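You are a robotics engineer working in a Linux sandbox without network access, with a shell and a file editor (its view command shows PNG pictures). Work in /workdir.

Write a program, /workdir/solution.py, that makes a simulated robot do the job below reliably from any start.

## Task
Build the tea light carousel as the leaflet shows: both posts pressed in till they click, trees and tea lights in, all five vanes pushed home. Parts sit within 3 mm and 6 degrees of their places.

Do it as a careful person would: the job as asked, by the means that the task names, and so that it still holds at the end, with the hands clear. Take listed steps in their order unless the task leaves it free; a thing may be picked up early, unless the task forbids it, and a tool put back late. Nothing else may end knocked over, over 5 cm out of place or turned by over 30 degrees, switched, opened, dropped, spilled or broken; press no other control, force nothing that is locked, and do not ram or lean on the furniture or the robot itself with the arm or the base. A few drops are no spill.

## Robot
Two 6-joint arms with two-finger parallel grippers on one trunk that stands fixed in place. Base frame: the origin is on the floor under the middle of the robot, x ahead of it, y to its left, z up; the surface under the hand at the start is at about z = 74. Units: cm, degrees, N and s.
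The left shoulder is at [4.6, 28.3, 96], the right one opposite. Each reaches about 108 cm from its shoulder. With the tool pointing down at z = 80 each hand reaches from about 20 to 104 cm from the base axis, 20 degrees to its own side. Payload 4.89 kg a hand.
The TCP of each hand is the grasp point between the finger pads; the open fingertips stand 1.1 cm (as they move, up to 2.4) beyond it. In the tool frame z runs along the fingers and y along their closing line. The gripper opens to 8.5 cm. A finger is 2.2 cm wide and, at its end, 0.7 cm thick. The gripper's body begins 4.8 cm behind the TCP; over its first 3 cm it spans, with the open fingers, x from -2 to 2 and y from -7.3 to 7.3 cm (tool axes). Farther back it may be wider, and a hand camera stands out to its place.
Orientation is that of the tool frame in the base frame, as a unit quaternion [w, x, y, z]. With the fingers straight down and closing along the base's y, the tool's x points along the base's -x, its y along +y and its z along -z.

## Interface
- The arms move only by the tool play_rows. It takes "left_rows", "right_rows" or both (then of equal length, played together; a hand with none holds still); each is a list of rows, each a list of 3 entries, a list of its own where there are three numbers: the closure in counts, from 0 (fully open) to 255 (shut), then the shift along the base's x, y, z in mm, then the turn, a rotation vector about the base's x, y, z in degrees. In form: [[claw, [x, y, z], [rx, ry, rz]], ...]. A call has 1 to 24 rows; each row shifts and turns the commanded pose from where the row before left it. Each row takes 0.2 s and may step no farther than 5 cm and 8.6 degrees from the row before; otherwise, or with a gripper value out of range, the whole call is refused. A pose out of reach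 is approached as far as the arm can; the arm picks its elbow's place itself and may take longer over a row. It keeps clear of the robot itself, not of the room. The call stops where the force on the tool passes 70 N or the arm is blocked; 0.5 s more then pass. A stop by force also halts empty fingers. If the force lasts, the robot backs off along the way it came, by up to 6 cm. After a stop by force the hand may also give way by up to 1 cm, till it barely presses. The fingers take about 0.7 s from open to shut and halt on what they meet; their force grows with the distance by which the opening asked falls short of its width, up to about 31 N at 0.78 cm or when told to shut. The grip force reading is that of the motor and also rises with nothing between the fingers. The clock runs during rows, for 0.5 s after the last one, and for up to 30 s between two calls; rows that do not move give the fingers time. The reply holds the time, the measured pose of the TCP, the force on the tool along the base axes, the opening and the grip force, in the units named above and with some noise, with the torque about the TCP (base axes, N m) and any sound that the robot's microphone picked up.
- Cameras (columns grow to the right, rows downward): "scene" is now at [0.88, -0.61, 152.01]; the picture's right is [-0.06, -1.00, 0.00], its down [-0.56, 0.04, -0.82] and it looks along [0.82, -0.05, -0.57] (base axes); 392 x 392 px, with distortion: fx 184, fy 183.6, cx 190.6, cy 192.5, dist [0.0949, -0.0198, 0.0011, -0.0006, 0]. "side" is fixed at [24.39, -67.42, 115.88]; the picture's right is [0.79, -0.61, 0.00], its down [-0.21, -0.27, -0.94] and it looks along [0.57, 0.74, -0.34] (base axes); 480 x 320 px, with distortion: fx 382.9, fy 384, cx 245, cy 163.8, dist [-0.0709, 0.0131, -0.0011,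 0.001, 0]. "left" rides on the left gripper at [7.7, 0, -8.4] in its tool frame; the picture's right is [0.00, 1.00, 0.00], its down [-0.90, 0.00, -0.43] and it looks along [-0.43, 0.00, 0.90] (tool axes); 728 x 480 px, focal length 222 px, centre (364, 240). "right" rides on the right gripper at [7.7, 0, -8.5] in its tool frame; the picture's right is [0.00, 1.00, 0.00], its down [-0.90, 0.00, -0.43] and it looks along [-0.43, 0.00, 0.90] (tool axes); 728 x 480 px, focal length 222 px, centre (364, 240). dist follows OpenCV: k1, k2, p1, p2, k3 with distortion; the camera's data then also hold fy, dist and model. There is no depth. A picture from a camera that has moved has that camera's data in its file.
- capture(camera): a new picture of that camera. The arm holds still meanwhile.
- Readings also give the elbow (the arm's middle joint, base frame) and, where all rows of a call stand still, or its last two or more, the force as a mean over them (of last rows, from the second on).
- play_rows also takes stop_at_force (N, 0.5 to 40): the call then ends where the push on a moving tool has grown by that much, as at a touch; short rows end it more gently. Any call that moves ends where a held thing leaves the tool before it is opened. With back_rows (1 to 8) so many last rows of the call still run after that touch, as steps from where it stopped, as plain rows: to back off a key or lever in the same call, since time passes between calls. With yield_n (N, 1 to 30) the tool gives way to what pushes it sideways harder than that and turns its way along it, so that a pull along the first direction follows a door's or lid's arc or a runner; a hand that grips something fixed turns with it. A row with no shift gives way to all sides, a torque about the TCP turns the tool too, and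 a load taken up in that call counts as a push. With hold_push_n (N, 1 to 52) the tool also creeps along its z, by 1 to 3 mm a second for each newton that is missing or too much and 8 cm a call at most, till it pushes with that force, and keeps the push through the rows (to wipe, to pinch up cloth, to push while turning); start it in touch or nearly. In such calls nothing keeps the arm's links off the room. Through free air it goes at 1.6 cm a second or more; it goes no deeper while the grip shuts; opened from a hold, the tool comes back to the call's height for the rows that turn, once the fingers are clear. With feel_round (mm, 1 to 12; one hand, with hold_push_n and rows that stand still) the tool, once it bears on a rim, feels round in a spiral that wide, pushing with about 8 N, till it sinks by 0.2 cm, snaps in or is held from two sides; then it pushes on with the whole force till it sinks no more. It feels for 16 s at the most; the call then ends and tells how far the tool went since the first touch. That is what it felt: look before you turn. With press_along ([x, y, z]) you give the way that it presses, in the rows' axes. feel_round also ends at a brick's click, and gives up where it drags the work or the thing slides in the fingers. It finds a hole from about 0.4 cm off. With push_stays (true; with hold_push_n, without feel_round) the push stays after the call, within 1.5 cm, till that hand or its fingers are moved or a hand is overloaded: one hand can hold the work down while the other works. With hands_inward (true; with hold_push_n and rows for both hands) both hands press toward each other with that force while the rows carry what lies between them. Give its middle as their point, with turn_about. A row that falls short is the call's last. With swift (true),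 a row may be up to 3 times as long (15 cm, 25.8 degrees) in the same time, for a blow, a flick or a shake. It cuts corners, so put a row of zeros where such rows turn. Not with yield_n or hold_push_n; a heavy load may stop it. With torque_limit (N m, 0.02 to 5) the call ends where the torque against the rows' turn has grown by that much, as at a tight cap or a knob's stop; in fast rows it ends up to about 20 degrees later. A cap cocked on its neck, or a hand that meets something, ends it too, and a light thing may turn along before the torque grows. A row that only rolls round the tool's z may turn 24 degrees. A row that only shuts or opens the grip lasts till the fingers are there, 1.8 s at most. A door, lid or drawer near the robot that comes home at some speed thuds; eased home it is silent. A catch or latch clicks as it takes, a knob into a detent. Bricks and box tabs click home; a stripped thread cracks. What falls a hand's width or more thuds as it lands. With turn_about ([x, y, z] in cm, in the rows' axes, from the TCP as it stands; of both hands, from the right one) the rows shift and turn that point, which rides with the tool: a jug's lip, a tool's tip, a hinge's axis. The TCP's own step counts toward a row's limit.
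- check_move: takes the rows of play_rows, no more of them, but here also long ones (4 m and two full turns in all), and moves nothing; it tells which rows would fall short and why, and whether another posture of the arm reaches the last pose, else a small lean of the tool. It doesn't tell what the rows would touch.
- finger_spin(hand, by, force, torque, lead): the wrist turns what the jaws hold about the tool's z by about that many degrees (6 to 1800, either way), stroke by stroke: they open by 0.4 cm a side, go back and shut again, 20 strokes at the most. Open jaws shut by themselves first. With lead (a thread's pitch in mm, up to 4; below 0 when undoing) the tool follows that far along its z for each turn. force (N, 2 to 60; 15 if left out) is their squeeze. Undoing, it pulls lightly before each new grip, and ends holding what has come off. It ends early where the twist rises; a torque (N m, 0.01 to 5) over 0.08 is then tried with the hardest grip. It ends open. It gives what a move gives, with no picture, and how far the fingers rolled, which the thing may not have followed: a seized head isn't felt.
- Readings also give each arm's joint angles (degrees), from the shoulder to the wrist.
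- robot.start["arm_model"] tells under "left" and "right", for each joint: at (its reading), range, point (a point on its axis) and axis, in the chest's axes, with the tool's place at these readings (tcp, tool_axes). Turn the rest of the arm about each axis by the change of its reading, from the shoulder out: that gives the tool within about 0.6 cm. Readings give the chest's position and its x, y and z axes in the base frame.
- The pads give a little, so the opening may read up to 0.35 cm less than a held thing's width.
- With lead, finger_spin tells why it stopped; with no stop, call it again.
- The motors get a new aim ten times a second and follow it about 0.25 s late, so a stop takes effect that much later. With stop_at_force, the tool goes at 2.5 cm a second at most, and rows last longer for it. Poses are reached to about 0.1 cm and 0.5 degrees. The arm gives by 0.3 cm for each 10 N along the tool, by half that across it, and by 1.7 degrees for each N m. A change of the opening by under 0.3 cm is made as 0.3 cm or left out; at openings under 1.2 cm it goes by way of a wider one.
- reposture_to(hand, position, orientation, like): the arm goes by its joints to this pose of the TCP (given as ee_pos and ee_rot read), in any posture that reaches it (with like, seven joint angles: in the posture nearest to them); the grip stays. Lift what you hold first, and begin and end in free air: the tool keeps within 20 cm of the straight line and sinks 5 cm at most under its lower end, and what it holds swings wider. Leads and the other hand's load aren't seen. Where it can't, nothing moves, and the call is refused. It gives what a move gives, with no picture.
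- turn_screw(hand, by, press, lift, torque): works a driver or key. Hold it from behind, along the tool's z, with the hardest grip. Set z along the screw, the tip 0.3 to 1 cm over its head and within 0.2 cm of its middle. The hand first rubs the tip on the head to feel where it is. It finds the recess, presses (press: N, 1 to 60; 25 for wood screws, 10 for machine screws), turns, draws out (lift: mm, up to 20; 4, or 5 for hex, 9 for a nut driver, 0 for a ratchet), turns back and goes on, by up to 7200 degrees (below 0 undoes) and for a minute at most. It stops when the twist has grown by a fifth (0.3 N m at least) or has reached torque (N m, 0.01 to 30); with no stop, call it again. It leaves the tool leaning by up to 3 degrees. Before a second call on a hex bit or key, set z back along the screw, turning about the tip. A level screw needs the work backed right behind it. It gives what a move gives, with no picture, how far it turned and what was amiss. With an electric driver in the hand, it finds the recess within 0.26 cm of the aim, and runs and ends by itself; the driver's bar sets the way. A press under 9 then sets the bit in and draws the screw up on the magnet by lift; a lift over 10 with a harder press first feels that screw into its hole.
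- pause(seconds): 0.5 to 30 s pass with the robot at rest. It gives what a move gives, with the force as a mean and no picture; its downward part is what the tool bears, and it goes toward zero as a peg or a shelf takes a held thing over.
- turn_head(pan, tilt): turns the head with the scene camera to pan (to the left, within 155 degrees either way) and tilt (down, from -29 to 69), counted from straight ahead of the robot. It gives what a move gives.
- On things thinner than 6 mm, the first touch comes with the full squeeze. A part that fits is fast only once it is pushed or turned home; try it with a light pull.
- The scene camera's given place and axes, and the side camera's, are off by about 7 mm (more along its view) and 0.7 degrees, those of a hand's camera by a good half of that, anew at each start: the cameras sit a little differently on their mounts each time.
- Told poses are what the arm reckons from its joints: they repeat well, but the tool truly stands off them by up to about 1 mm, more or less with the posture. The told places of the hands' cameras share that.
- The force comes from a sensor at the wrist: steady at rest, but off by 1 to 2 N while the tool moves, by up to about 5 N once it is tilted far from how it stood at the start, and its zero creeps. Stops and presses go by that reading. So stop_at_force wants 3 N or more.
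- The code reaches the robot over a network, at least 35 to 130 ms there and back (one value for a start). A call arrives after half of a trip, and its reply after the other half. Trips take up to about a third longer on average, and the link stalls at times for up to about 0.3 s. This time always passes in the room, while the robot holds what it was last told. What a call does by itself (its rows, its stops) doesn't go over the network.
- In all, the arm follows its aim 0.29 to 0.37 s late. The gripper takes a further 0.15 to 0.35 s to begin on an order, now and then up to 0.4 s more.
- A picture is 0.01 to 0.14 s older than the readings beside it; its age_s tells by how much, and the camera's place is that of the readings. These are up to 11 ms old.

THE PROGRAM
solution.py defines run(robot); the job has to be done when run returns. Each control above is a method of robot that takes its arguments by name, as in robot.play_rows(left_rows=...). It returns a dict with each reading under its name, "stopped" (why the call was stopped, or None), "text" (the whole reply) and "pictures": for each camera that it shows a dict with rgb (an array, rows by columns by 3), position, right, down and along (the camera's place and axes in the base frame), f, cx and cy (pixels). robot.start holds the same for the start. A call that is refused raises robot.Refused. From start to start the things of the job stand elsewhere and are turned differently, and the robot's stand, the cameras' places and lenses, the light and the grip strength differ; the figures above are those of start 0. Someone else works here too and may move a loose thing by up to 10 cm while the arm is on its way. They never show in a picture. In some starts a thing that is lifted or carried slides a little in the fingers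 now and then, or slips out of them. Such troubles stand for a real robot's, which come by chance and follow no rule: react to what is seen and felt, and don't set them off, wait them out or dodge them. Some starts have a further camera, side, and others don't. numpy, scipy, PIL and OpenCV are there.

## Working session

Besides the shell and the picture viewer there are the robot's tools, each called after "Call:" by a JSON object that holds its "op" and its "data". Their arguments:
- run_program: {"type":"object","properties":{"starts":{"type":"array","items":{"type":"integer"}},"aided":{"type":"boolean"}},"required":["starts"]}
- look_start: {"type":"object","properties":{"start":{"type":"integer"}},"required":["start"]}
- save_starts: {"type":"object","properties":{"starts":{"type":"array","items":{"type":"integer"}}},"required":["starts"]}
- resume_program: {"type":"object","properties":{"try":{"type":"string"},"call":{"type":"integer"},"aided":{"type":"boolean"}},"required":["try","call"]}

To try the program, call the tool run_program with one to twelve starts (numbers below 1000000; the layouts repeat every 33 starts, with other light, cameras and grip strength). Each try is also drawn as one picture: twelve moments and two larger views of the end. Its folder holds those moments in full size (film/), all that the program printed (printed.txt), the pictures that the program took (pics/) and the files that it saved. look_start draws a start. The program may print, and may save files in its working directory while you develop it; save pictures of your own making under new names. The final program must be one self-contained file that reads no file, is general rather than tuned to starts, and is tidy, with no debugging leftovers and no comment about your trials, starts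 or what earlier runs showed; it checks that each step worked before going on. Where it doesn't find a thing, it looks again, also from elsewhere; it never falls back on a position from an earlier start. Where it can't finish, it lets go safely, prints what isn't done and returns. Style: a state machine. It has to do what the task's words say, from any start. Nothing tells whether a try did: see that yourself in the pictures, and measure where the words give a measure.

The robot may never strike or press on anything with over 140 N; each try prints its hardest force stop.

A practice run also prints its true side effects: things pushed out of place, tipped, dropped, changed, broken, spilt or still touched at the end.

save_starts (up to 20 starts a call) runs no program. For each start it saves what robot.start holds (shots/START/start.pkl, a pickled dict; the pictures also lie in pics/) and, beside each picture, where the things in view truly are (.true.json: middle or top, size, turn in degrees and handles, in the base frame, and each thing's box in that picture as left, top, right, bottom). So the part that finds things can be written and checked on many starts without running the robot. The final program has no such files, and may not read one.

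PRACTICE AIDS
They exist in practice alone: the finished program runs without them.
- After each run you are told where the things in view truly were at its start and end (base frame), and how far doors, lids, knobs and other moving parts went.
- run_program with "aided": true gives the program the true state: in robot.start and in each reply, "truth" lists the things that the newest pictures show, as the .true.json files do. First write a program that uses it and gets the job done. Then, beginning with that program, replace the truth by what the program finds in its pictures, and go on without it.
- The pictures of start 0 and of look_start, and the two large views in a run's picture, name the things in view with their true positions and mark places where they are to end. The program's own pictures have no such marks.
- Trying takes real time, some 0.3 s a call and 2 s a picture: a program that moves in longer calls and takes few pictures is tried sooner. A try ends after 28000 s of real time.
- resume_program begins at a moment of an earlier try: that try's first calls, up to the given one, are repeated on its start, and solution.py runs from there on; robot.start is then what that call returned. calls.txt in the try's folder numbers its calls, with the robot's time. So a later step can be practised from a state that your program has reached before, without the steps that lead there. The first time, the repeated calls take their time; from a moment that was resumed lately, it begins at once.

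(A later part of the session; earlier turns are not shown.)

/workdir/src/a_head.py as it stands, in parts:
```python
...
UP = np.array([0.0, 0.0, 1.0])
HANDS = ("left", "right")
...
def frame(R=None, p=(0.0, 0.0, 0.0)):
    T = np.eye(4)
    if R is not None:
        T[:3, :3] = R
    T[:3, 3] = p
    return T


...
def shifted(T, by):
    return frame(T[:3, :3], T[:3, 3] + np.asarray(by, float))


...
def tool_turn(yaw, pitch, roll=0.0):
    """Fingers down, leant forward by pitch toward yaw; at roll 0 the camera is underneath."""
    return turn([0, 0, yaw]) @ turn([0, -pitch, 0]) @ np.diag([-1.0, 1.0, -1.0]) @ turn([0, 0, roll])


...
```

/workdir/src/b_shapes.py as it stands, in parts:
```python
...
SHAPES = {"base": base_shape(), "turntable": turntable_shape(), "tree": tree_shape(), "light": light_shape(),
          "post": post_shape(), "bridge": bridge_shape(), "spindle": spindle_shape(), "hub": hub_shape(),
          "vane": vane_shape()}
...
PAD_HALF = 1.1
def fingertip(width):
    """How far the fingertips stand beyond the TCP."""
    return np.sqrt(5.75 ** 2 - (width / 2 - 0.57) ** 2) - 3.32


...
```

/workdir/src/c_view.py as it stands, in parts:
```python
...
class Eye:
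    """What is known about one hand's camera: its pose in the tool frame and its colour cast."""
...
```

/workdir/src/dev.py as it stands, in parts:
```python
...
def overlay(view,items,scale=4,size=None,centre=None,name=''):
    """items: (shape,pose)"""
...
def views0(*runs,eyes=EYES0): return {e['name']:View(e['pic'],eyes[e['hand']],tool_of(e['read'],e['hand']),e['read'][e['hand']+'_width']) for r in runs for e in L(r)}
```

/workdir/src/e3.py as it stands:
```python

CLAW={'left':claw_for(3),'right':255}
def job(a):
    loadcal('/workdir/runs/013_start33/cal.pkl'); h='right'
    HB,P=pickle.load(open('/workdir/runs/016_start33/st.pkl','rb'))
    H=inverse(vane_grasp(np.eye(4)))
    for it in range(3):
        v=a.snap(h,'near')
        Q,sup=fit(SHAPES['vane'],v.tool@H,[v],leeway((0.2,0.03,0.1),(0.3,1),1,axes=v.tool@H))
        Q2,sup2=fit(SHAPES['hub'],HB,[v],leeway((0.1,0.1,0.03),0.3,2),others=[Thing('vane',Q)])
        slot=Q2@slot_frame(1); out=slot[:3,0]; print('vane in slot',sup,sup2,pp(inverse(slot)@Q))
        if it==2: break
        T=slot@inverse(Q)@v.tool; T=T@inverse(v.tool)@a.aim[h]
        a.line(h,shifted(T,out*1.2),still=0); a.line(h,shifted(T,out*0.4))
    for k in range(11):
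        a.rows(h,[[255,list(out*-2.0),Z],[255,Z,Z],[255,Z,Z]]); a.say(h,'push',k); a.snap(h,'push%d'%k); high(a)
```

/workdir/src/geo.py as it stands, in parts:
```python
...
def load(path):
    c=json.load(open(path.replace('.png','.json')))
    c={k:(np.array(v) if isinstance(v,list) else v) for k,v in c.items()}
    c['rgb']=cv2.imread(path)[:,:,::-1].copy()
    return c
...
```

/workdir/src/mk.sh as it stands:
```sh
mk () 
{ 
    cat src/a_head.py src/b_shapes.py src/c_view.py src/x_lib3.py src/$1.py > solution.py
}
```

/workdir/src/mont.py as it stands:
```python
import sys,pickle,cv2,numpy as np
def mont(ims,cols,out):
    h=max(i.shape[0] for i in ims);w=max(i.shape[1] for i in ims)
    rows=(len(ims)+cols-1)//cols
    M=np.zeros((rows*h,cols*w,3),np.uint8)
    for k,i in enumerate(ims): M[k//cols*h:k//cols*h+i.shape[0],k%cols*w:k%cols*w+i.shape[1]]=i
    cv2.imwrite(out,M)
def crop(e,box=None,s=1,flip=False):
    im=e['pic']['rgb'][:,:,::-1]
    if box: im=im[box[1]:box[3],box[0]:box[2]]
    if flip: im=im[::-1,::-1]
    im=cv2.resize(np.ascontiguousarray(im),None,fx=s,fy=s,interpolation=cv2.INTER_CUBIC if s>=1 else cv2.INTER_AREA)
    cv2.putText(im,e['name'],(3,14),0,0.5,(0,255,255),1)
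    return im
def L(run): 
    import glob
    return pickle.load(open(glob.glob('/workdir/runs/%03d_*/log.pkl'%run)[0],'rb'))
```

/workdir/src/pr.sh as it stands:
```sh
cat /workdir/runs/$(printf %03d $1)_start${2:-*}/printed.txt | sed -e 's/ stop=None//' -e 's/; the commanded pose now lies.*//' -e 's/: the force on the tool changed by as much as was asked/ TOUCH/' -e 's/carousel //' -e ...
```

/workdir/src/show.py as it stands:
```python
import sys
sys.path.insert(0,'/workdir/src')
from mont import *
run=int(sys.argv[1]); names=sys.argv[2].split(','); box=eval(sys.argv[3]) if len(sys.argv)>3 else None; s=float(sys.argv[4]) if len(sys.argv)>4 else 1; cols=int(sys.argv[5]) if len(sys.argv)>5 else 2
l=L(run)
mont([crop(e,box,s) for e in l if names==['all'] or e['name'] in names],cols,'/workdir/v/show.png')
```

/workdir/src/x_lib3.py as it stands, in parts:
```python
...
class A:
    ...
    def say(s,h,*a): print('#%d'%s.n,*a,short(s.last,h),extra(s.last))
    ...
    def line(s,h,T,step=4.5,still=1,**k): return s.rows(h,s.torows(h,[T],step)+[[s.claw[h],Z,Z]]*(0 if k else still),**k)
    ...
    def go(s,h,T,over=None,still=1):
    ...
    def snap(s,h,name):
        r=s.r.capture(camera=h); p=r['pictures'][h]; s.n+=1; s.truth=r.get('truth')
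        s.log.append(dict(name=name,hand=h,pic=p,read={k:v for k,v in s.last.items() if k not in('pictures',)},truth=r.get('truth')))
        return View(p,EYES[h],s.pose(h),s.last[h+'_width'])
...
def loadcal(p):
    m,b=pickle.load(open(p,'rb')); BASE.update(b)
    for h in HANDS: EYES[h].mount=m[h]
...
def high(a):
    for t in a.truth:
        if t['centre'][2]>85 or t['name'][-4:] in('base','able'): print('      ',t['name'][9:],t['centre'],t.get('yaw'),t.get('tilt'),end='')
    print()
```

View /workdir/v/show.png

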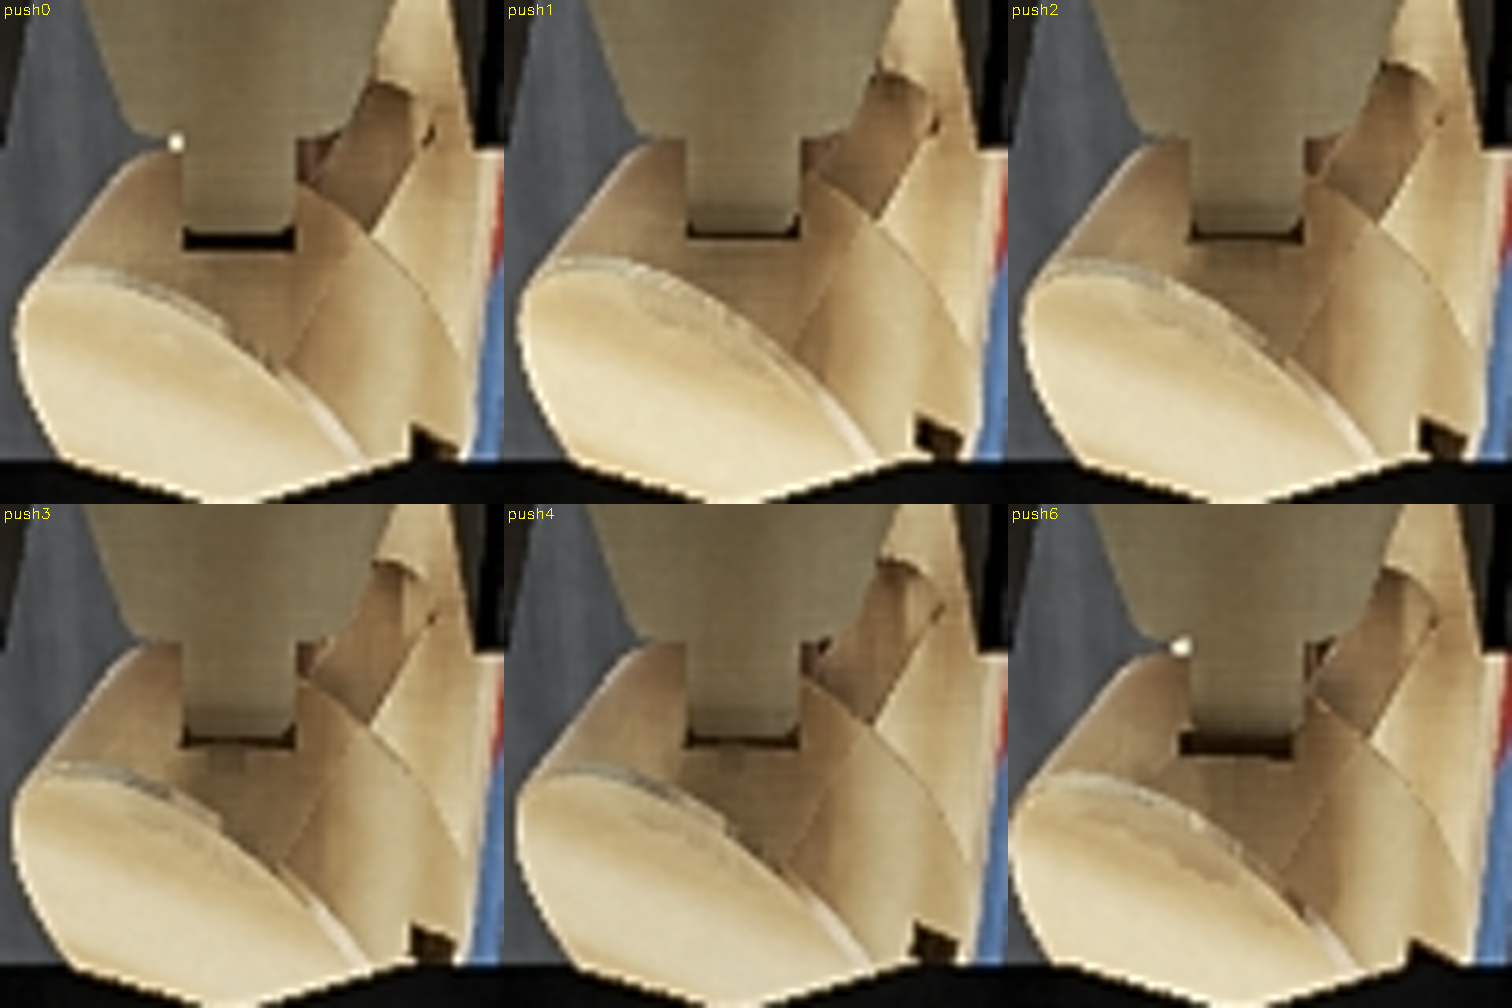

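```bash
cd /workdir; sed -i 's/T=slot@inverse(Q)@v.tool; /T=slot@frame(None,[0,0,0.11])@inverse(Q)@v.tool; /; s/range(11)/range(12)/' src/e3.py; . src/mk.sh; mk e3
cat >> src/dev.py <<'EOF'
def views33(*runs):
    m,b=pickle.load(open('/workdir/runs/013_start33/cal.pkl','rb'))
    return views0(*runs,eyes={h:Eye(m[h]) for h in HANDS})
EOF
cat > src/t_vane.py <<'EOF'
exec(open('/workdir/src/dev.py').read())
V=views33(16,17); V0=views0(5)
P=frame(None,[74.6,-24.54,75.74])
ims=[]
for n,v in (('vane0',V['vane0']),('vane1',V['vane1']),('v_pre',V['v_pre'])):
    ims.append(overlay(v,[(SHAPES['vane'],P)],scale=None,size=(500,640),name=n))
mont(ims,3,'/workdir/v/o.png')
EOF
python3 src/t_vane.py
```

```text
(no output)
```

Call:
{"op": "resume_program", "data": {"try": "017_start33", "call": 314, "aided": true}}

```text
start 33: the program ran to its end; ended at 529 s after 31 calls; force stops 0; side effects: carousel vane is still touched; picture: runs/019_start33/film.png
truly, at the start (base frame, cm): carousel turntable middle [73.7, 25.9, 76.5], turned 100.0 degrees; wooden tree middle [78.0, 34.0, 77.5], turned 178.0 degrees; beeswax tea light middle [68.4, -19.0, 75.7], turned -90.0 degrees; wooden tree middle [82.0, 16.9, 77.5], turned 5.0 degrees; beeswax tea light middle [75.2, -38.1, 75.4], turned 61.0 degrees; carousel bridge middle [64.9, -6.7, 75.4], turned -107.0 degrees; carousel spindle middle [90.4, 26.0, 82.4], turned -90.0 degrees; carousel hub middle [79.6, -14.5, 75.9], turned -176.0 degrees; carousel vane middle [89.7, -17.5, 75.7], turned 0.0 degrees; carousel vane middle [89.7, -24.5, 75.7], turned 0.0 degrees; carousel vane middle [89.7, -31.5, 75.7], turned 0.0 degrees; carousel vane middle [78.7, -24.5, 75.7], turned 0.0 degrees; carousel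 vane middle [78.7, -31.5, 75.7], turned 0.0 degrees; carousel post middle [90.4, 33.0, 81.7], turned -90.0 degrees; carousel post middle [90.4, 19.0, 81.7], turned -90.0 degrees; carousel project board middle [80.4, 0.0, 75.1], turned -90.0 degrees
truly, at the end (base frame, cm): carousel turntable middle [83.7, 0.0, 78.7], turned 94.0 degrees; wooden tree middle [83.6, 2.9, 80.6], turned 125.0 degrees; beeswax tea light middle [90.6, 0.0, 77.8], turned -21.0 degrees; wooden tree middle [83.9, -2.8, 80.6], turned -48.0 degrees; beeswax tea light middle [76.8, 0.0, 77.8], turned 62.0 degrees; carousel bridge middle [83.8, 0.2, 88.5], turned -90.0 degrees; carousel spindle middle [83.7, 0.3, 86.3], turned -106.0 degrees; carousel hub middle [83.7, 0.6, 93.5], turned -163.0 degrees; carousel vane middle [89.7, -17.5, 75.7], turned 0.0 degrees; carousel vane middle [89.7, -24.5, 75.7], turned 0.0 degrees; carousel vane middle [89.7, -31.5, 75.7], turned 0.0 degrees; carousel vane middle [83.6, -4.8, 93.5], turned -90.0 degrees; carousel vane middle [78.7, -31.5, 75.7], turned 0.0 degrees; carousel post middle [83.7, 7.3, 82.4], turned -102.0 degrees; carousel post middle [83.8, -7.1, 82.6], turned -102.0 degrees; carousel base middle [83.7, 0.0, 76.5], turned -90.0 degrees
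3.7, -0.1, 93.4] -162.0 0       vane [83.7, -6.0, 93.4] -90.0 31       base [83.7, 0.0, 76.4] -90.0 0
#18 push 5 r t519.9 p[82.79, -7.76, 94.93] f[0.9, 1.2, -0.2] tq[-0.17, 0.13, -0.05] w3.59 g25.1 stop=None 
       turntable [83.7, 0.0, 78.6] 94.0 0       bridge [83.7, 0.0, 88.4] -90.0 0       spindle [83.7, -0.1, 86.2] -108.0 0       hub [83.7, -0.1, 93.4] -162.0 0       vane [83.7, -5.8, 93.4] -90.0 31       base [83.7, 0.0, 76.4] -90.0 0
#20 push 6 r t521.3 p[82.8, -7.58, 94.93] f[1.0, 1.8, -0.1] tq[-0.25, 0.15, -0.12] w3.59 g25.0 stop=None 
       turntable [83.7, 0.0, 78.6] 94.0 0       bridge [83.7, 0.0, 88.4] -90.0 0       spindle [83.7, -0.1, 86.2] -108.0 0       hub [83.7, -0.1, 93.4] -162.0 0       vane [83.7, -5.6, 93.4] -90.0 31       base [83.7, 0.0, 76.4] -90.0 0
#22 push 7 r t522.8 p[82.81, -7.34, 94.94] f[0.7, 1.7, -0.1] tq[-0.23, 0.11, -0.1] w3.59 g24.8 stop=None 
       turntable [83.7, 0.0, 78.6] 94.0 0       bridge [83.7, 0.0, 88.4] -90.0 0       spindle [83.7, -0.1, 86.2] -108.0 0       hub [83.7, -0.1, 93.4] -162.0 0       vane [83.7, -5.4, 93.4] -90.0 31       base [83.7, 0.0, 76.4] -90.0 0
#24 push 8 r t524.3 p[82.74, -7.17, 94.93] f[1.1, 1.2, 0.0] tq[-0.16, 0.16, -0.06] w3.59 g25.1 stop=None 
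       turntable [83.7, 0.0, 78.6] 94.0 0       bridge [83.7, 0.0, 88.4] -90.0 0       spindle [83.7, 0.0, 86.2] -108.0 1       hub [83.7, 0.1, 93.4] -162.0 1       vane [83.6, -5.2, 93.4] -90.0 31       base [83.7, 0.0, 76.4] -90.0 0
#26 push 9 r t525.7 p[82.72, -6.99, 94.93] f[0.9, 0.8, 0.3] tq[-0.21, 0.14, -0.07] w3.59 g24.6 stop=None 
       turntable [83.7, 0.0, 78.6] 94.0 0       bridge [83.7, 0.1, 88.4] -90.0 0       spindle [83.7, 0.1, 86.2] -107.0 1       hub [83.7, 0.3, 93.4] -162.0 1       vane [83.6, -5.0, 93.4] -90.0 31       base [83.7, 0.0, 76.4] -90.0 0
#28 push 10 r t527.2 p[82.73, -6.88, 94.97] f[0.5, -1.6, 0.5] tq[-0.23, 0.08, -0.11] w3.59 g24.6 stop=None 
       turntable [83.7, 0.0, 78.6] 94.0 0       bridge [83.7, 0.1, 88.4] -90.0 0       spindle [83.7, 0.1, 86.2] -107.0 2       hub [83.7, 0.4, 93.4] -163.0 1       vane [83.6, -4.9, 93.4] -90.0 31       base [83.7, 0.0, 76.4] -90.0 0
#30 push 11 r t528.6 p[82.75, -6.68, 95.01] f[0.9, -2.2, 1.2] tq[-0.18, 0.14, -0.09] w3.59 g25.0 stop=None 
       turntable [83.7, 0.0, 78.7] 94.0 0       bridge [83.8, 0.2, 88.5] -90.0 1       spindle [83.7, 0.3, 86.3] -106.0 2       hub [83.7, 0.6, 93.5] -163.0 1       vane [83.6, -4.8, 93.5] -90.0 31       base [83.7, 0.0, 76.5] -90.0 1
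```

```bash
cd /workdir; sh src/pr.sh 19 33 330 | head -30; python3 src/show.py 19 push0,push1,push2,push3,push4,push6 "(324,320,404,400)" 6.3 3
```

```text
vane in slot 0.7698488621664205 0.7935558147662918 [ 0.34  0.2  -0.04] rot [-0.6  0.2 -1. ] tilt 0.7
vane in slot 0.7497869218318762 0.759744812174531 [0.5  0.   0.12] rot [0.  0.2 0.2] tilt 0.3
vane in slot 0.7483256893481659 0.6372277181951506 [ 0.35 -0.02  0.11] rot [-0.1 -0.5  0.2] tilt 0.5
#8 push 0 r t512.6 p[82.77, -8.75, 94.94] f[1.0, 1.6, -0.3] tq[-0.22, 0.13, -0.08] w3.59 g24.6 
       turntable [83.7, 0.0, 78.6] 94.0 0       bridge [83.7, 0.0, 88.4] -90.0 0       spindle [83.7, -0.1, 86.2] -108.0 0       hub [83.7, -0.1, 93.4] -162.0 0       vane [83.7, -6.8, 93.4] -90.0 31       base [83.7, 0.0, 76.4] -90.0 0
#10 push 1 r t514.1 p[82.76, -8.53, 94.97] f[0.9, 1.5, 0.0] tq[-0.21, 0.14, -0.09] w3.59 g24.5 
       turntable [83.7, 0.0, 78.6] 94.0 0       bridge [83.7, 0.0, 88.4] -90.0 0       spindle [83.7, -0.1, 86.2] -108.0 0       hub [83.7, -0.1, 93.4] -162.0 0       vane [83.7, -6.6, 93.4] -90.0 31       base [83.7, 0.0, 76.4] -90.0 0
#12 push 2 r t515.5 p[82.79, -8.37, 94.95] f[1.0, 1.3, -0.1] tq[-0.19, 0.16, -0.08] w3.59 g24.2 
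       turntable [83.7, 0.0, 78.6] 94.0 0       bridge [83.7, 0.0, 88.4] -90.0 0       spindle [83.7, -0.1, 86.2] -108.0 0       hub [83.7, -0.1, 93.4] -162.0 0       vane [83.7, -6.4, 93.4] -90.0 31       base [83.7, 0.0, 76.4] -90.0 0
#14 push 3 r t517.0 p[82.79, -8.17, 94.94] f[1.0, 1.5, -0.3] tq[-0.21, 0.14, -0.08] w3.59 g24.0 
       turntable [83.7, 0.0, 78.6] 94.0 0       bridge [83.7, 0.0, 88.4] -90.0 0       spindle [83.7, -0.1, 86.2] -108.0 0       hub [83.7, -0.1, 93.4] -162.0 0       vane [83.7, -6.2, 93.4] -90.0 31       base [83.7, 0.0, 76.4] -90.0 0
#16 push 4 r t518.4 p[82.8, -7.96, 94.95] f[0.9, 1.3, -0.1] tq[-0.18, 0.14, -0.08] w3.59 g24.5 
       turntable [83.7, 0.0, 78.6] 94.0 0       bridge [83.7, 0.0, 88.4] -90.0 0       spindle [83.7, -0.1, 86.2] -108.0 0       hub [83.7, -0.1, 93.4] -162.0 0       vane [83.7, -6.0, 93.4] -90.0 31       base [83.7, 0.0, 76.4] -90.0 0
#18 push 5 r t519.9 p[82.79, -7.76, 94.93] f[0.9, 1.2, -0.2] tq[-0.17, 0.13, -0.05] w3.59 g25.1 
       turntable [83.7, 0.0, 78.6] 94.0 0       bridge [83.7, 0.0, 88.4] -90.0 0       spindle [83.7, -0.1, 86.2] -108.0 0       hub [83.7, -0.1, 93.4] -162.0 0       vane [83.7, -5.8, 93.4] -90.0 31       base [83.7, 0.0, 76.4] -90.0 0
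#20 push 6 r t521.3 p[82.8, -7.58, 94.93] f[1.0, 1.8, -0.1] tq[-0.25, 0.15, -0.12] w3.59 g25.0 
       turntable [83.7, 0.0, 78.6] 94.0 0       bridge [83.7, 0.0, 88.4] -90.0 0       spindle [83.7, -0.1, 86.2] -108.0 0       hub [83.7, -0.1, 93.4] -162.0 0       vane [83.7, -5.6, 93.4] -90.0 31       base [83.7, 0.0, 76.4] -90.0 0
#22 push 7 r t522.8 p[82.81, -7.34, 94.94] f[0.7, 1.7, -0.1] tq[-0.23, 0.11, -0.1] w3.59 g24.8 
       turntable [83.7, 0.0, 78.6] 94.0 0       bridge [83.7, 0.0, 88.4] -90.0 0       spindle [83.7, -0.1, 86.2] -108.0 0       hub [83.7, -0.1, 93.4] -162.0 0       vane [83.7, -5.4, 93.4] -90.0 31       base [83.7, 0.0, 76.4] -90.0 0
#24 push 8 r t524.3 p[82.74, -7.17, 94.93] f[1.1, 1.2, 0.0] tq[-0.16, 0.16, -0.06] w3.59 g25.1 
       turntable [83.7, 0.0, 78.6] 94.0 0       bridge [83.7, 0.0, 88.4] -90.0 0       spindle [83.7, 0.0, 86.2] -108.0 1       hub [83.7, 0.1, 93.4] -162.0 1       vane [83.6, -5.2, 93.4] -90.0 31       base [83.7, 0.0, 76.4] -90.0 0
#26 push 9 r t525.7 p[82.72, -6.99, 94.93] f[0.9, 0.8, 0.3] tq[-0.21, 0.14, -0.07] w3.59 g24.6 
       turntable [83.7, 0.0, 78.6] 94.0 0       bridge [83.7, 0.1, 88.4] -90.0 0       spindle [83.7, 0.1, 86.2] -107.0 1       hub [83.7, 0.3, 93.4] -162.0 1       vane [83.6, -5.0, 93.4] -90.0 31       base [83.7, 0.0, 76.4] -90.0 0
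#28 push 10 r t527.2 p[82.73, -6.88, 94.97] f[0.5, -1.6, 0.5] tq[-0.23, 0.08, -0.11] w3.59 g24.6 
       turntable [83.7, 0.0, 78.6] 94.0 0       bridge [83.7, 0.1, 88.4] -90.0 0       spindle [83.7, 0.1, 86.2] -107.0 2       hub [83.7, 0.4, 93.4] -163.0 1       vane [83.6, -4.9, 93.4] -90.0 31       base [83.7, 0.0, 76.4] -90.0 0
#30 push 11 r t528.6 p[82.75, -6.68, 95.01] f[0.9, -2.2, 1.2] tq[-0.18, 0.14, -0.09] w3.59 g25.0 
       turntable [83.7, 0.0, 78.7] 94.0 0       bridge [83.8, 0.2, 88.5] -90.0 1       spindle [83.7, 0.3, 86.3] -106.0 2       hub [83.7, 0.6, 93.5] -163.0 1       vane [83.6, -4.8, 93.5] -90.0 31       base [83.7, 0.0, 76.5] -90.0 1
```

View /workdir/v/o.png

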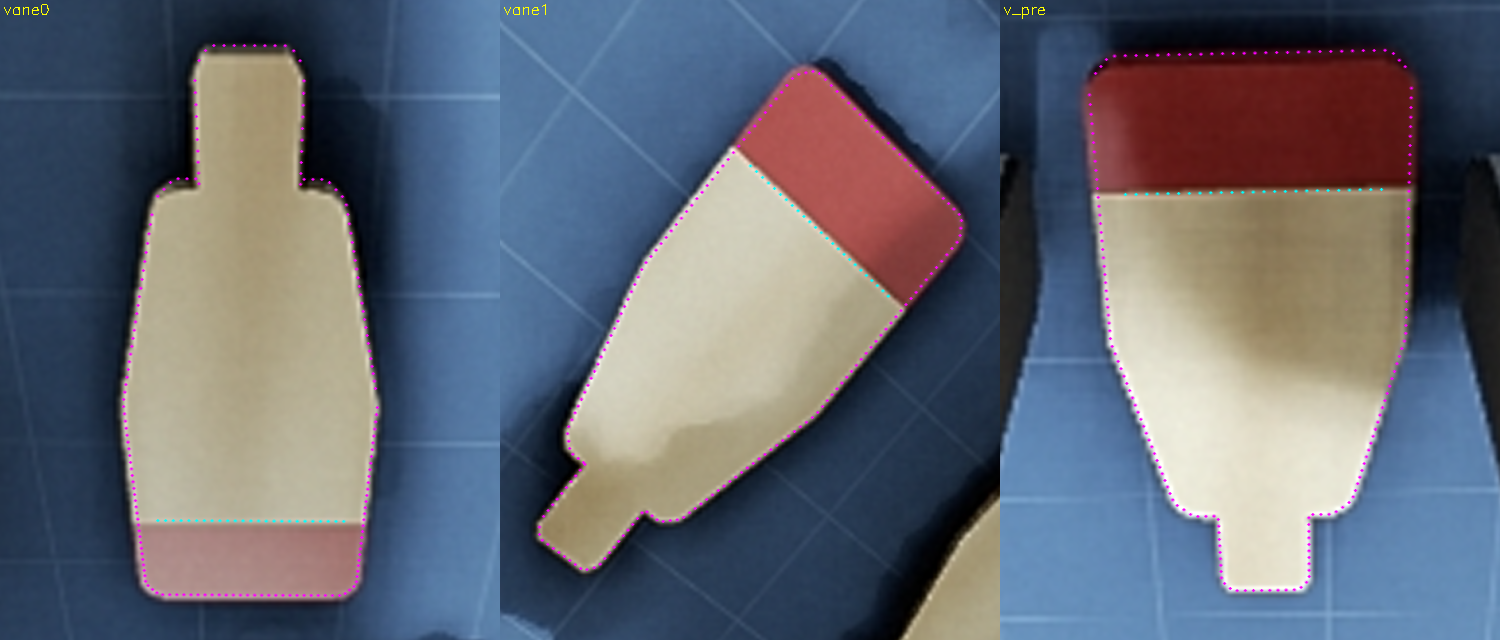

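```bash
cd /workdir; grep -n . runs/019_start33/calls.txt | sed -n '334,340p'; cat > src/e3.py <<'EOF'

CLAW={'left':255,'right':255}
def job(a):
    loadcal('/workdir/runs/013_start33/cal.pkl'); h='left'
    hub=np.array([83.72,-0.1,92.38])
    R=tool_turn(-80,30); f=np.array([np.cos(np.radians(-80)),np.sin(np.radians(-80)),0]); p=np.radians(30)
    front=hub+[0,0,1.2]-f*2.6
    tip=front-PAD_HALF*(np.cos(p)*f+np.sin(p)*UP)
    T=frame(R,tip-fingertip(0)*R[:,2])
    a.go(h,shifted(T,-f*2+UP*2),over=100); a.line(h,shifted(T,-f*0.3)); a.say(h,'backstop'); a.snap(h,'back'); high(a)
    for k in range(14):
        s=1.5 if k<12 else 0
        a.last=a.r.play_rows(left_rows=[[255,[0,-s,0],Z],[255,Z,Z],[255,Z,Z]],right_rows=[[255,[0,s,0],Z],[255,Z,Z],[255,Z,Z]]); a.n+=1
        a.say('left',k); a.say('right',k); a.snap('right','push%d'%k); high(a)
        if 'snap' in a.last['text']: break
    a.snap(h,'back2')
EOF
. src/mk.sh; mk e3
```

```text
334:334 521.3 s play_rows
335:335 521.5 s capture
336:336 522.8 s play_rows
337:337 522.9 s capture
338:338 524.3 s play_rows
339:339 524.4 s capture
340:340 525.7 s play_rows
```

Call:
{"op": "resume_program", "data": {"try": "019_start33", "call": 336, "aided": true}}

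```text
start 33: the program ran to its end; ended at 549 s after 32 calls; force stops 0; side effects: carousel hub is still touched; carousel vane is still touched; picture: runs/020_start33/film.png
truly, at the start (base frame, cm): carousel turntable middle [73.7, 25.9, 76.5], turned 100.0 degrees; wooden tree middle [78.0, 34.0, 77.5], turned 178.0 degrees; beeswax tea light middle [68.4, -19.0, 75.7], turned -90.0 degrees; wooden tree middle [82.0, 16.9, 77.5], turned 5.0 degrees; beeswax tea light middle [75.2, -38.1, 75.4], turned 61.0 degrees; carousel bridge middle [64.9, -6.7, 75.4], turned -107.0 degrees; carousel spindle middle [90.4, 26.0, 82.4], turned -90.0 degrees; carousel hub middle [79.6, -14.5, 75.9], turned -176.0 degrees; carousel vane middle [89.7, -17.5, 75.7], turned 0.0 degrees; carousel vane middle [89.7, -24.5, 75.7], turned 0.0 degrees; carousel vane middle [89.7, -31.5, 75.7], turned 0.0 degrees; carousel vane middle [78.7, -24.5, 75.7], turned 0.0 degrees; carousel vane middle [78.7, -31.5, 75.7], turned 0.0 degrees; carousel post middle [90.4, 33.0, 81.7], turned -90.0 degrees; carousel post middle [90.4, 19.0, 81.7], turned -90.0 degrees; carousel project board middle [80.4, 0.0, 75.1], turned -90.0 degrees
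truly, at the end (base frame, cm): carousel turntable middle [83.8, -0.1, 78.7], turned 93.0 degrees; wooden tree middle [83.7, 2.8, 80.6], turned 124.0 degrees; beeswax tea light middle [90.7, -0.2, 77.8], turned -21.0 degrees; wooden tree middle [84.0, -3.0, 80.6], turned -48.0 degrees; beeswax tea light middle [76.9, 0.0, 77.8], turned 61.0 degrees; carousel bridge middle [83.9, -0.3, 88.5], turned -91.0 degrees; carousel spindle middle [83.9, -0.3, 86.3], turned -107.0 degrees; carousel hub middle [83.9, -0.6, 93.4], turned -162.0 degrees; carousel vane middle [89.7, -17.5, 75.7], turned 0.0 degrees; carousel vane middle [89.7, -24.5, 75.7], turned 0.0 degrees; carousel vane middle [89.7, -31.5, 75.7], turned 0.0 degrees; carousel vane middle [83.8, -6.0, 93.3], turned -91.0 degrees; carousel vane middle [78.7, -31.5, 75.7], turned 0.0 degrees; carousel post middle [83.9, 7.0, 82.5], turned -103.0 degrees; carousel post middle [83.7, -7.4, 82.4], turned -103.0 degrees; carousel base middle [83.8, -0.1, 76.5], turned -91.0 degrees
.2] tq[-0.54, 0.11, -0.29] w3.59 g24.1 stop=None 
       turntable [83.7, 0.0, 78.6] 94.0 0       bridge [83.8, 0.0, 88.4] -90.0 0       spindle [83.8, -0.1, 86.2] -108.0 1       hub [83.9, -0.1, 93.4] -162.0 1       vane [83.8, -5.4, 93.4] -91.0 30       base [83.7, 0.0, 76.4] -90.0 0
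#22 9 l t542.8 p[83.06, 4.26, 95.25] f[0.7, 21.3, 1.5] tq[0.53, 0.27, 0.02] w0.00 g15.1 stop=None 
#22 9 r t542.8 p[82.94, -6.77, 94.96] f[1.7, -21.0, -0.8] tq[-0.52, 0.12, -0.28] w3.59 g23.9 stop=None 
       turntable [83.7, 0.0, 78.6] 94.0 0       bridge [83.8, -0.1, 88.4] -90.0 0       spindle [83.8, -0.1, 86.2] -107.0 1       hub [83.9, -0.2, 93.4] -162.0 1       vane [83.9, -5.6, 93.4] -91.0 30       base [83.7, 0.0, 76.4] -90.0 0
#24 10 l t544.2 p[83.06, 4.13, 95.27] f[0.2, 22.4, 1.9] tq[0.54, 0.24, 0.03] w0.00 g15.0 stop=None 
#24 10 r t544.2 p[82.99, -6.58, 94.92] f[2.0, -19.9, -1.0] tq[-0.49, 0.15, -0.26] w3.59 g24.9 stop=None 
       turntable [83.7, 0.0, 78.6] 94.0 0       bridge [83.8, -0.1, 88.4] -90.0 0       spindle [83.8, -0.1, 86.2] -106.0 2       hub [83.9, -0.4, 93.4] -162.0 2       vane [83.9, -5.7, 93.4] -91.0 30       base [83.7, 0.0, 76.4] -90.0 0
#26 11 l t545.6 p[83.05, 3.89, 95.35] f[0.9, 19.0, 3.1] tq[0.4, 0.2, 0.03] w0.00 g15.3 stop=None 
#26 11 r t545.6 p[82.96, -6.23, 94.9] f[1.8, -14.9, -1.2] tq[-0.47, 0.08, -0.23] w3.59 g24.6 stop=None 
       turntable [83.8, 0.0, 78.7] 93.0 0       bridge [83.8, -0.3, 88.5] -91.0 1       spindle [83.9, -0.3, 86.3] -107.0 2       hub [83.9, -0.6, 93.5] -162.0 2       vane [83.9, -6.0, 93.3] -91.0 30       base [83.8, -0.1, 76.5] -91.0 1
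#28 12 l t547.1 p[83.04, 3.89, 95.34] f[1.0, 19.0, 3.0] tq[0.4, 0.22, 0.02] w0.00 g14.9 stop=None 
#28 12 r t547.1 p[82.96, -6.23, 94.88] f[1.7, -14.8, -1.1] tq[-0.46, 0.11, -0.24] w3.59 g24.5 stop=None 
       turntable [83.8, -0.1, 78.7] 93.0 0       bridge [83.9, -0.3, 88.5] -91.0 1       spindle [83.9, -0.3, 86.3] -107.0 2       hub [83.9, -0.6, 93.4] -162.0 2       vane [83.9, -6.0, 93.3] -91.0 30       base [83.9, -0.1, 76.5] -91.0 0
#30 13 l t548.6 p[83.04, 3.9, 95.33] f[0.9, 19.2, 3.0] tq[0.42, 0.25, -0.01] w0.00 g15.6 stop=None 
#30 13 r t548.6 p[82.93, -6.22, 94.9] f[1.9, -15.3, -1.9] tq[-0.46, 0.09, -0.24] w3.59 g25.3 stop=None 
       turntable [83.8, -0.1, 78.7] 93.0 0       bridge [83.9, -0.3, 88.5] -91.0 1       spindle [83.9, -0.3, 86.3] -107.0 2       hub [83.9, -0.6, 93.4] -162.0 2       vane [83.8, -6.0, 93.3] -91.0 30       base [83.8, -0.1, 76.5] -91.0 0
```

```bash
cd /workdir; sh src/pr.sh 20 33 330 | sed -e 's/ *turntable.*spindle/  spindle/'; python3 src/show.py 20 back,back2,push0 "(184,140,544,420)" 1.4 3
```

```text
#2 backstop l t528.4 p[82.88, 4.82, 95.15] f[1.4, -1.4, 0.3] tq[0.22, 0.23, -0.08] w0.00 g20.0 
  spindle [83.7, -0.1, 86.2] -108.0 0       hub [83.7, -0.1, 93.4] -162.0 0       vane [83.7, -5.4, 93.4] -90.0 31       base [83.7, 0.0, 76.4] -90.0 0
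#4 0 l t529.8 p[82.86, 4.74, 95.13] f[1.4, -1.3, 0.1] tq[0.19, 0.24, -0.08] w0.00 g20.2 
#4 0 r t529.8 p[82.79, -7.26, 94.98] f[1.2, 1.7, -0.2] tq[-0.22, 0.16, -0.09] w3.59 g24.5 
  spindle [83.7, 0.0, 86.2] -108.0 0       hub [83.7, 0.0, 93.4] -162.0 0       vane [83.7, -5.3, 93.4] -90.0 31       base [83.7, 0.0, 76.4] -90.0 0
#6 1 l t531.2 p[82.9, 4.7, 95.16] f[1.7, 2.6, 0.6] tq[0.26, 0.24, -0.05] w0.00 g15.4 
#6 1 r t531.2 p[82.79, -7.22, 94.99] f[0.9, -2.5, -0.1] tq[-0.25, 0.15, -0.09] w3.59 g24.9 
  spindle [83.7, 0.0, 86.2] -108.0 1       hub [83.7, 0.1, 93.4] -162.0 0       vane [83.7, -5.3, 93.4] -90.0 31       base [83.7, 0.0, 76.4] -90.0 0
#8 2 l t532.7 p[82.94, 4.69, 95.21] f[1.3, 6.3, 0.4] tq[0.25, 0.2, -0.04] w0.00 g15.4 
#8 2 r t532.7 p[82.79, -7.19, 94.98] f[1.2, -6.2, 0.5] tq[-0.29, 0.18, -0.12] w3.59 g24.4 
  spindle [83.7, 0.0, 86.2] -108.0 1       hub [83.8, 0.1, 93.4] -162.0 0       vane [83.7, -5.2, 93.4] -91.0 31       base [83.7, 0.0, 76.4] -90.0 0
#10 3 l t534.1 p[82.99, 4.69, 95.18] f[1.4, 8.3, 1.1] tq[0.3, 0.23, -0.04] w0.00 g15.0 
#10 3 r t534.1 p[82.8, -7.18, 94.98] f[0.9, -8.5, 0.6] tq[-0.32, 0.12, -0.14] w3.59 g24.2 
  spindle [83.8, 0.0, 86.2] -108.0 1       hub [83.8, 0.1, 93.4] -163.0 0       vane [83.7, -5.2, 93.4] -91.0 31       base [83.7, 0.0, 76.4] -90.0 0
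#12 4 l t535.5 p[82.96, 4.64, 95.23] f[1.7, 12.4, 1.0] tq[0.35, 0.26, -0.04] w0.00 g15.2 
#12 4 r t535.5 p[82.8, -7.2, 94.98] f[0.8, -12.0, 0.2] tq[-0.38, 0.1, -0.16] w3.59 g24.1 
  spindle [83.8, 0.0, 86.2] -108.0 1       hub [83.8, 0.1, 93.4] -162.0 1       vane [83.7, -5.3, 93.4] -91.0 31       base [83.7, 0.0, 76.4] -90.0 0
#14 5 l t537.0 p[83.03, 4.65, 95.18] f[0.9, 16.3, 1.5] tq[0.38, 0.22, -0.01] w0.00 g14.8 
#14 5 r t537.0 p[82.88, -7.14, 94.95] f[1.6, -16.1, 0.5] tq[-0.42, 0.15, -0.21] w3.59 g24.6 
  spindle [83.8, 0.0, 86.2] -108.0 1       hub [83.9, 0.1, 93.4] -162.0 1       vane [83.8, -5.2, 93.4] -91.0 31       base [83.7, 0.0, 76.4] -90.0 0
#16 6 l t538.4 p[83.03, 4.61, 95.19] f[0.9, 20.2, 1.6] tq[0.44, 0.2, 0.0] w0.00 g15.7 
#16 6 r t538.4 p[82.89, -7.15, 94.97] f[1.5, -19.7, 0.3] tq[-0.48, 0.12, -0.26] w3.59 g24.4 
  spindle [83.8, 0.0, 86.2] -108.0 1       hub [83.9, 0.1, 93.4] -162.0 1       vane [83.8, -5.3, 93.4] -91.0 31       base [83.7, 0.0, 76.4] -90.0 0
#18 7 l t539.9 p[83.03, 4.53, 95.21] f[0.5, 21.1, 1.7] tq[0.47, 0.23, 0.0] w0.00 g14.9 
#18 7 r t539.9 p[82.9, -7.02, 94.96] f[2.1, -20.7, -0.1] tq[-0.54, 0.15, -0.33] w3.59 g24.2 
  spindle [83.8, 0.0, 86.2] -108.0 1       hub [83.9, 0.0, 93.4] -162.0 1       vane [83.8, -5.3, 93.4] -91.0 30       base [83.7, 0.0, 76.4] -90.0 0
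#20 8 l t541.3 p[83.04, 4.46, 95.24] f[0.7, 21.2, 1.4] tq[0.47, 0.25, 0.01] w0.00 g15.5 
#20 8 r t541.3 p[82.9, -6.88, 94.98] f[1.6, -20.9, -0.2] tq[-0.54, 0.11, -0.29] w3.59 g24.1 
  spindle [83.8, -0.1, 86.2] -108.0 1       hub [83.9, -0.1, 93.4] -162.0 1       vane [83.8, -5.4, 93.4] -91.0 30       base [83.7, 0.0, 76.4] -90.0 0
#22 9 l t542.8 p[83.06, 4.26, 95.25] f[0.7, 21.3, 1.5] tq[0.53, 0.27, 0.02] w0.00 g15.1 
#22 9 r t542.8 p[82.94, -6.77, 94.96] f[1.7, -21.0, -0.8] tq[-0.52, 0.12, -0.28] w3.59 g23.9 
  spindle [83.8, -0.1, 86.2] -107.0 1       hub [83.9, -0.2, 93.4] -162.0 1       vane [83.9, -5.6, 93.4] -91.0 30       base [83.7, 0.0, 76.4] -90.0 0
#24 10 l t544.2 p[83.06, 4.13, 95.27] f[0.2, 22.4, 1.9] tq[0.54, 0.24, 0.03] w0.00 g15.0 
#24 10 r t544.2 p[82.99, -6.58, 94.92] f[2.0, -19.9, -1.0] tq[-0.49, 0.15, -0.26] w3.59 g24.9 
  spindle [83.8, -0.1, 86.2] -106.0 2       hub [83.9, -0.4, 93.4] -162.0 2       vane [83.9, -5.7, 93.4] -91.0 30       base [83.7, 0.0, 76.4] -90.0 0
#26 11 l t545.6 p[83.05, 3.89, 95.35] f[0.9, 19.0, 3.1] tq[0.4, 0.2, 0.03] w0.00 g15.3 
#26 11 r t545.6 p[82.96, -6.23, 94.9] f[1.8, -14.9, -1.2] tq[-0.47, 0.08, -0.23] w3.59 g24.6 
  spindle [83.9, -0.3, 86.3] -107.0 2       hub [83.9, -0.6, 93.5] -162.0 2       vane [83.9, -6.0, 93.3] -91.0 30       base [83.8, -0.1, 76.5] -91.0 1
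#28 12 l t547.1 p[83.04, 3.89, 95.34] f[1.0, 19.0, 3.0] tq[0.4, 0.22, 0.02] w0.00 g14.9 
#28 12 r t547.1 p[82.96, -6.23, 94.88] f[1.7, -14.8, -1.1] tq[-0.46, 0.11, -0.24] w3.59 g24.5 
  spindle [83.9, -0.3, 86.3] -107.0 2       hub [83.9, -0.6, 93.4] -162.0 2       vane [83.9, -6.0, 93.3] -91.0 30       base [83.9, -0.1, 76.5] -91.0 0
#30 13 l t548.6 p[83.04, 3.9, 95.33] f[0.9, 19.2, 3.0] tq[0.42, 0.25, -0.01] w0.00 g15.6 
#30 13 r t548.6 p[82.93, -6.22, 94.9] f[1.9, -15.3, -1.9] tq[-0.46, 0.09, -0.24] w3.59 g25.3 
  spindle [83.9, -0.3, 86.3] -107.0 2       hub [83.9, -0.6, 93.4] -162.0 2       vane [83.8, -6.0, 93.3] -91.0 30       base [83.8, -0.1, 76.5] -91.0 0
```

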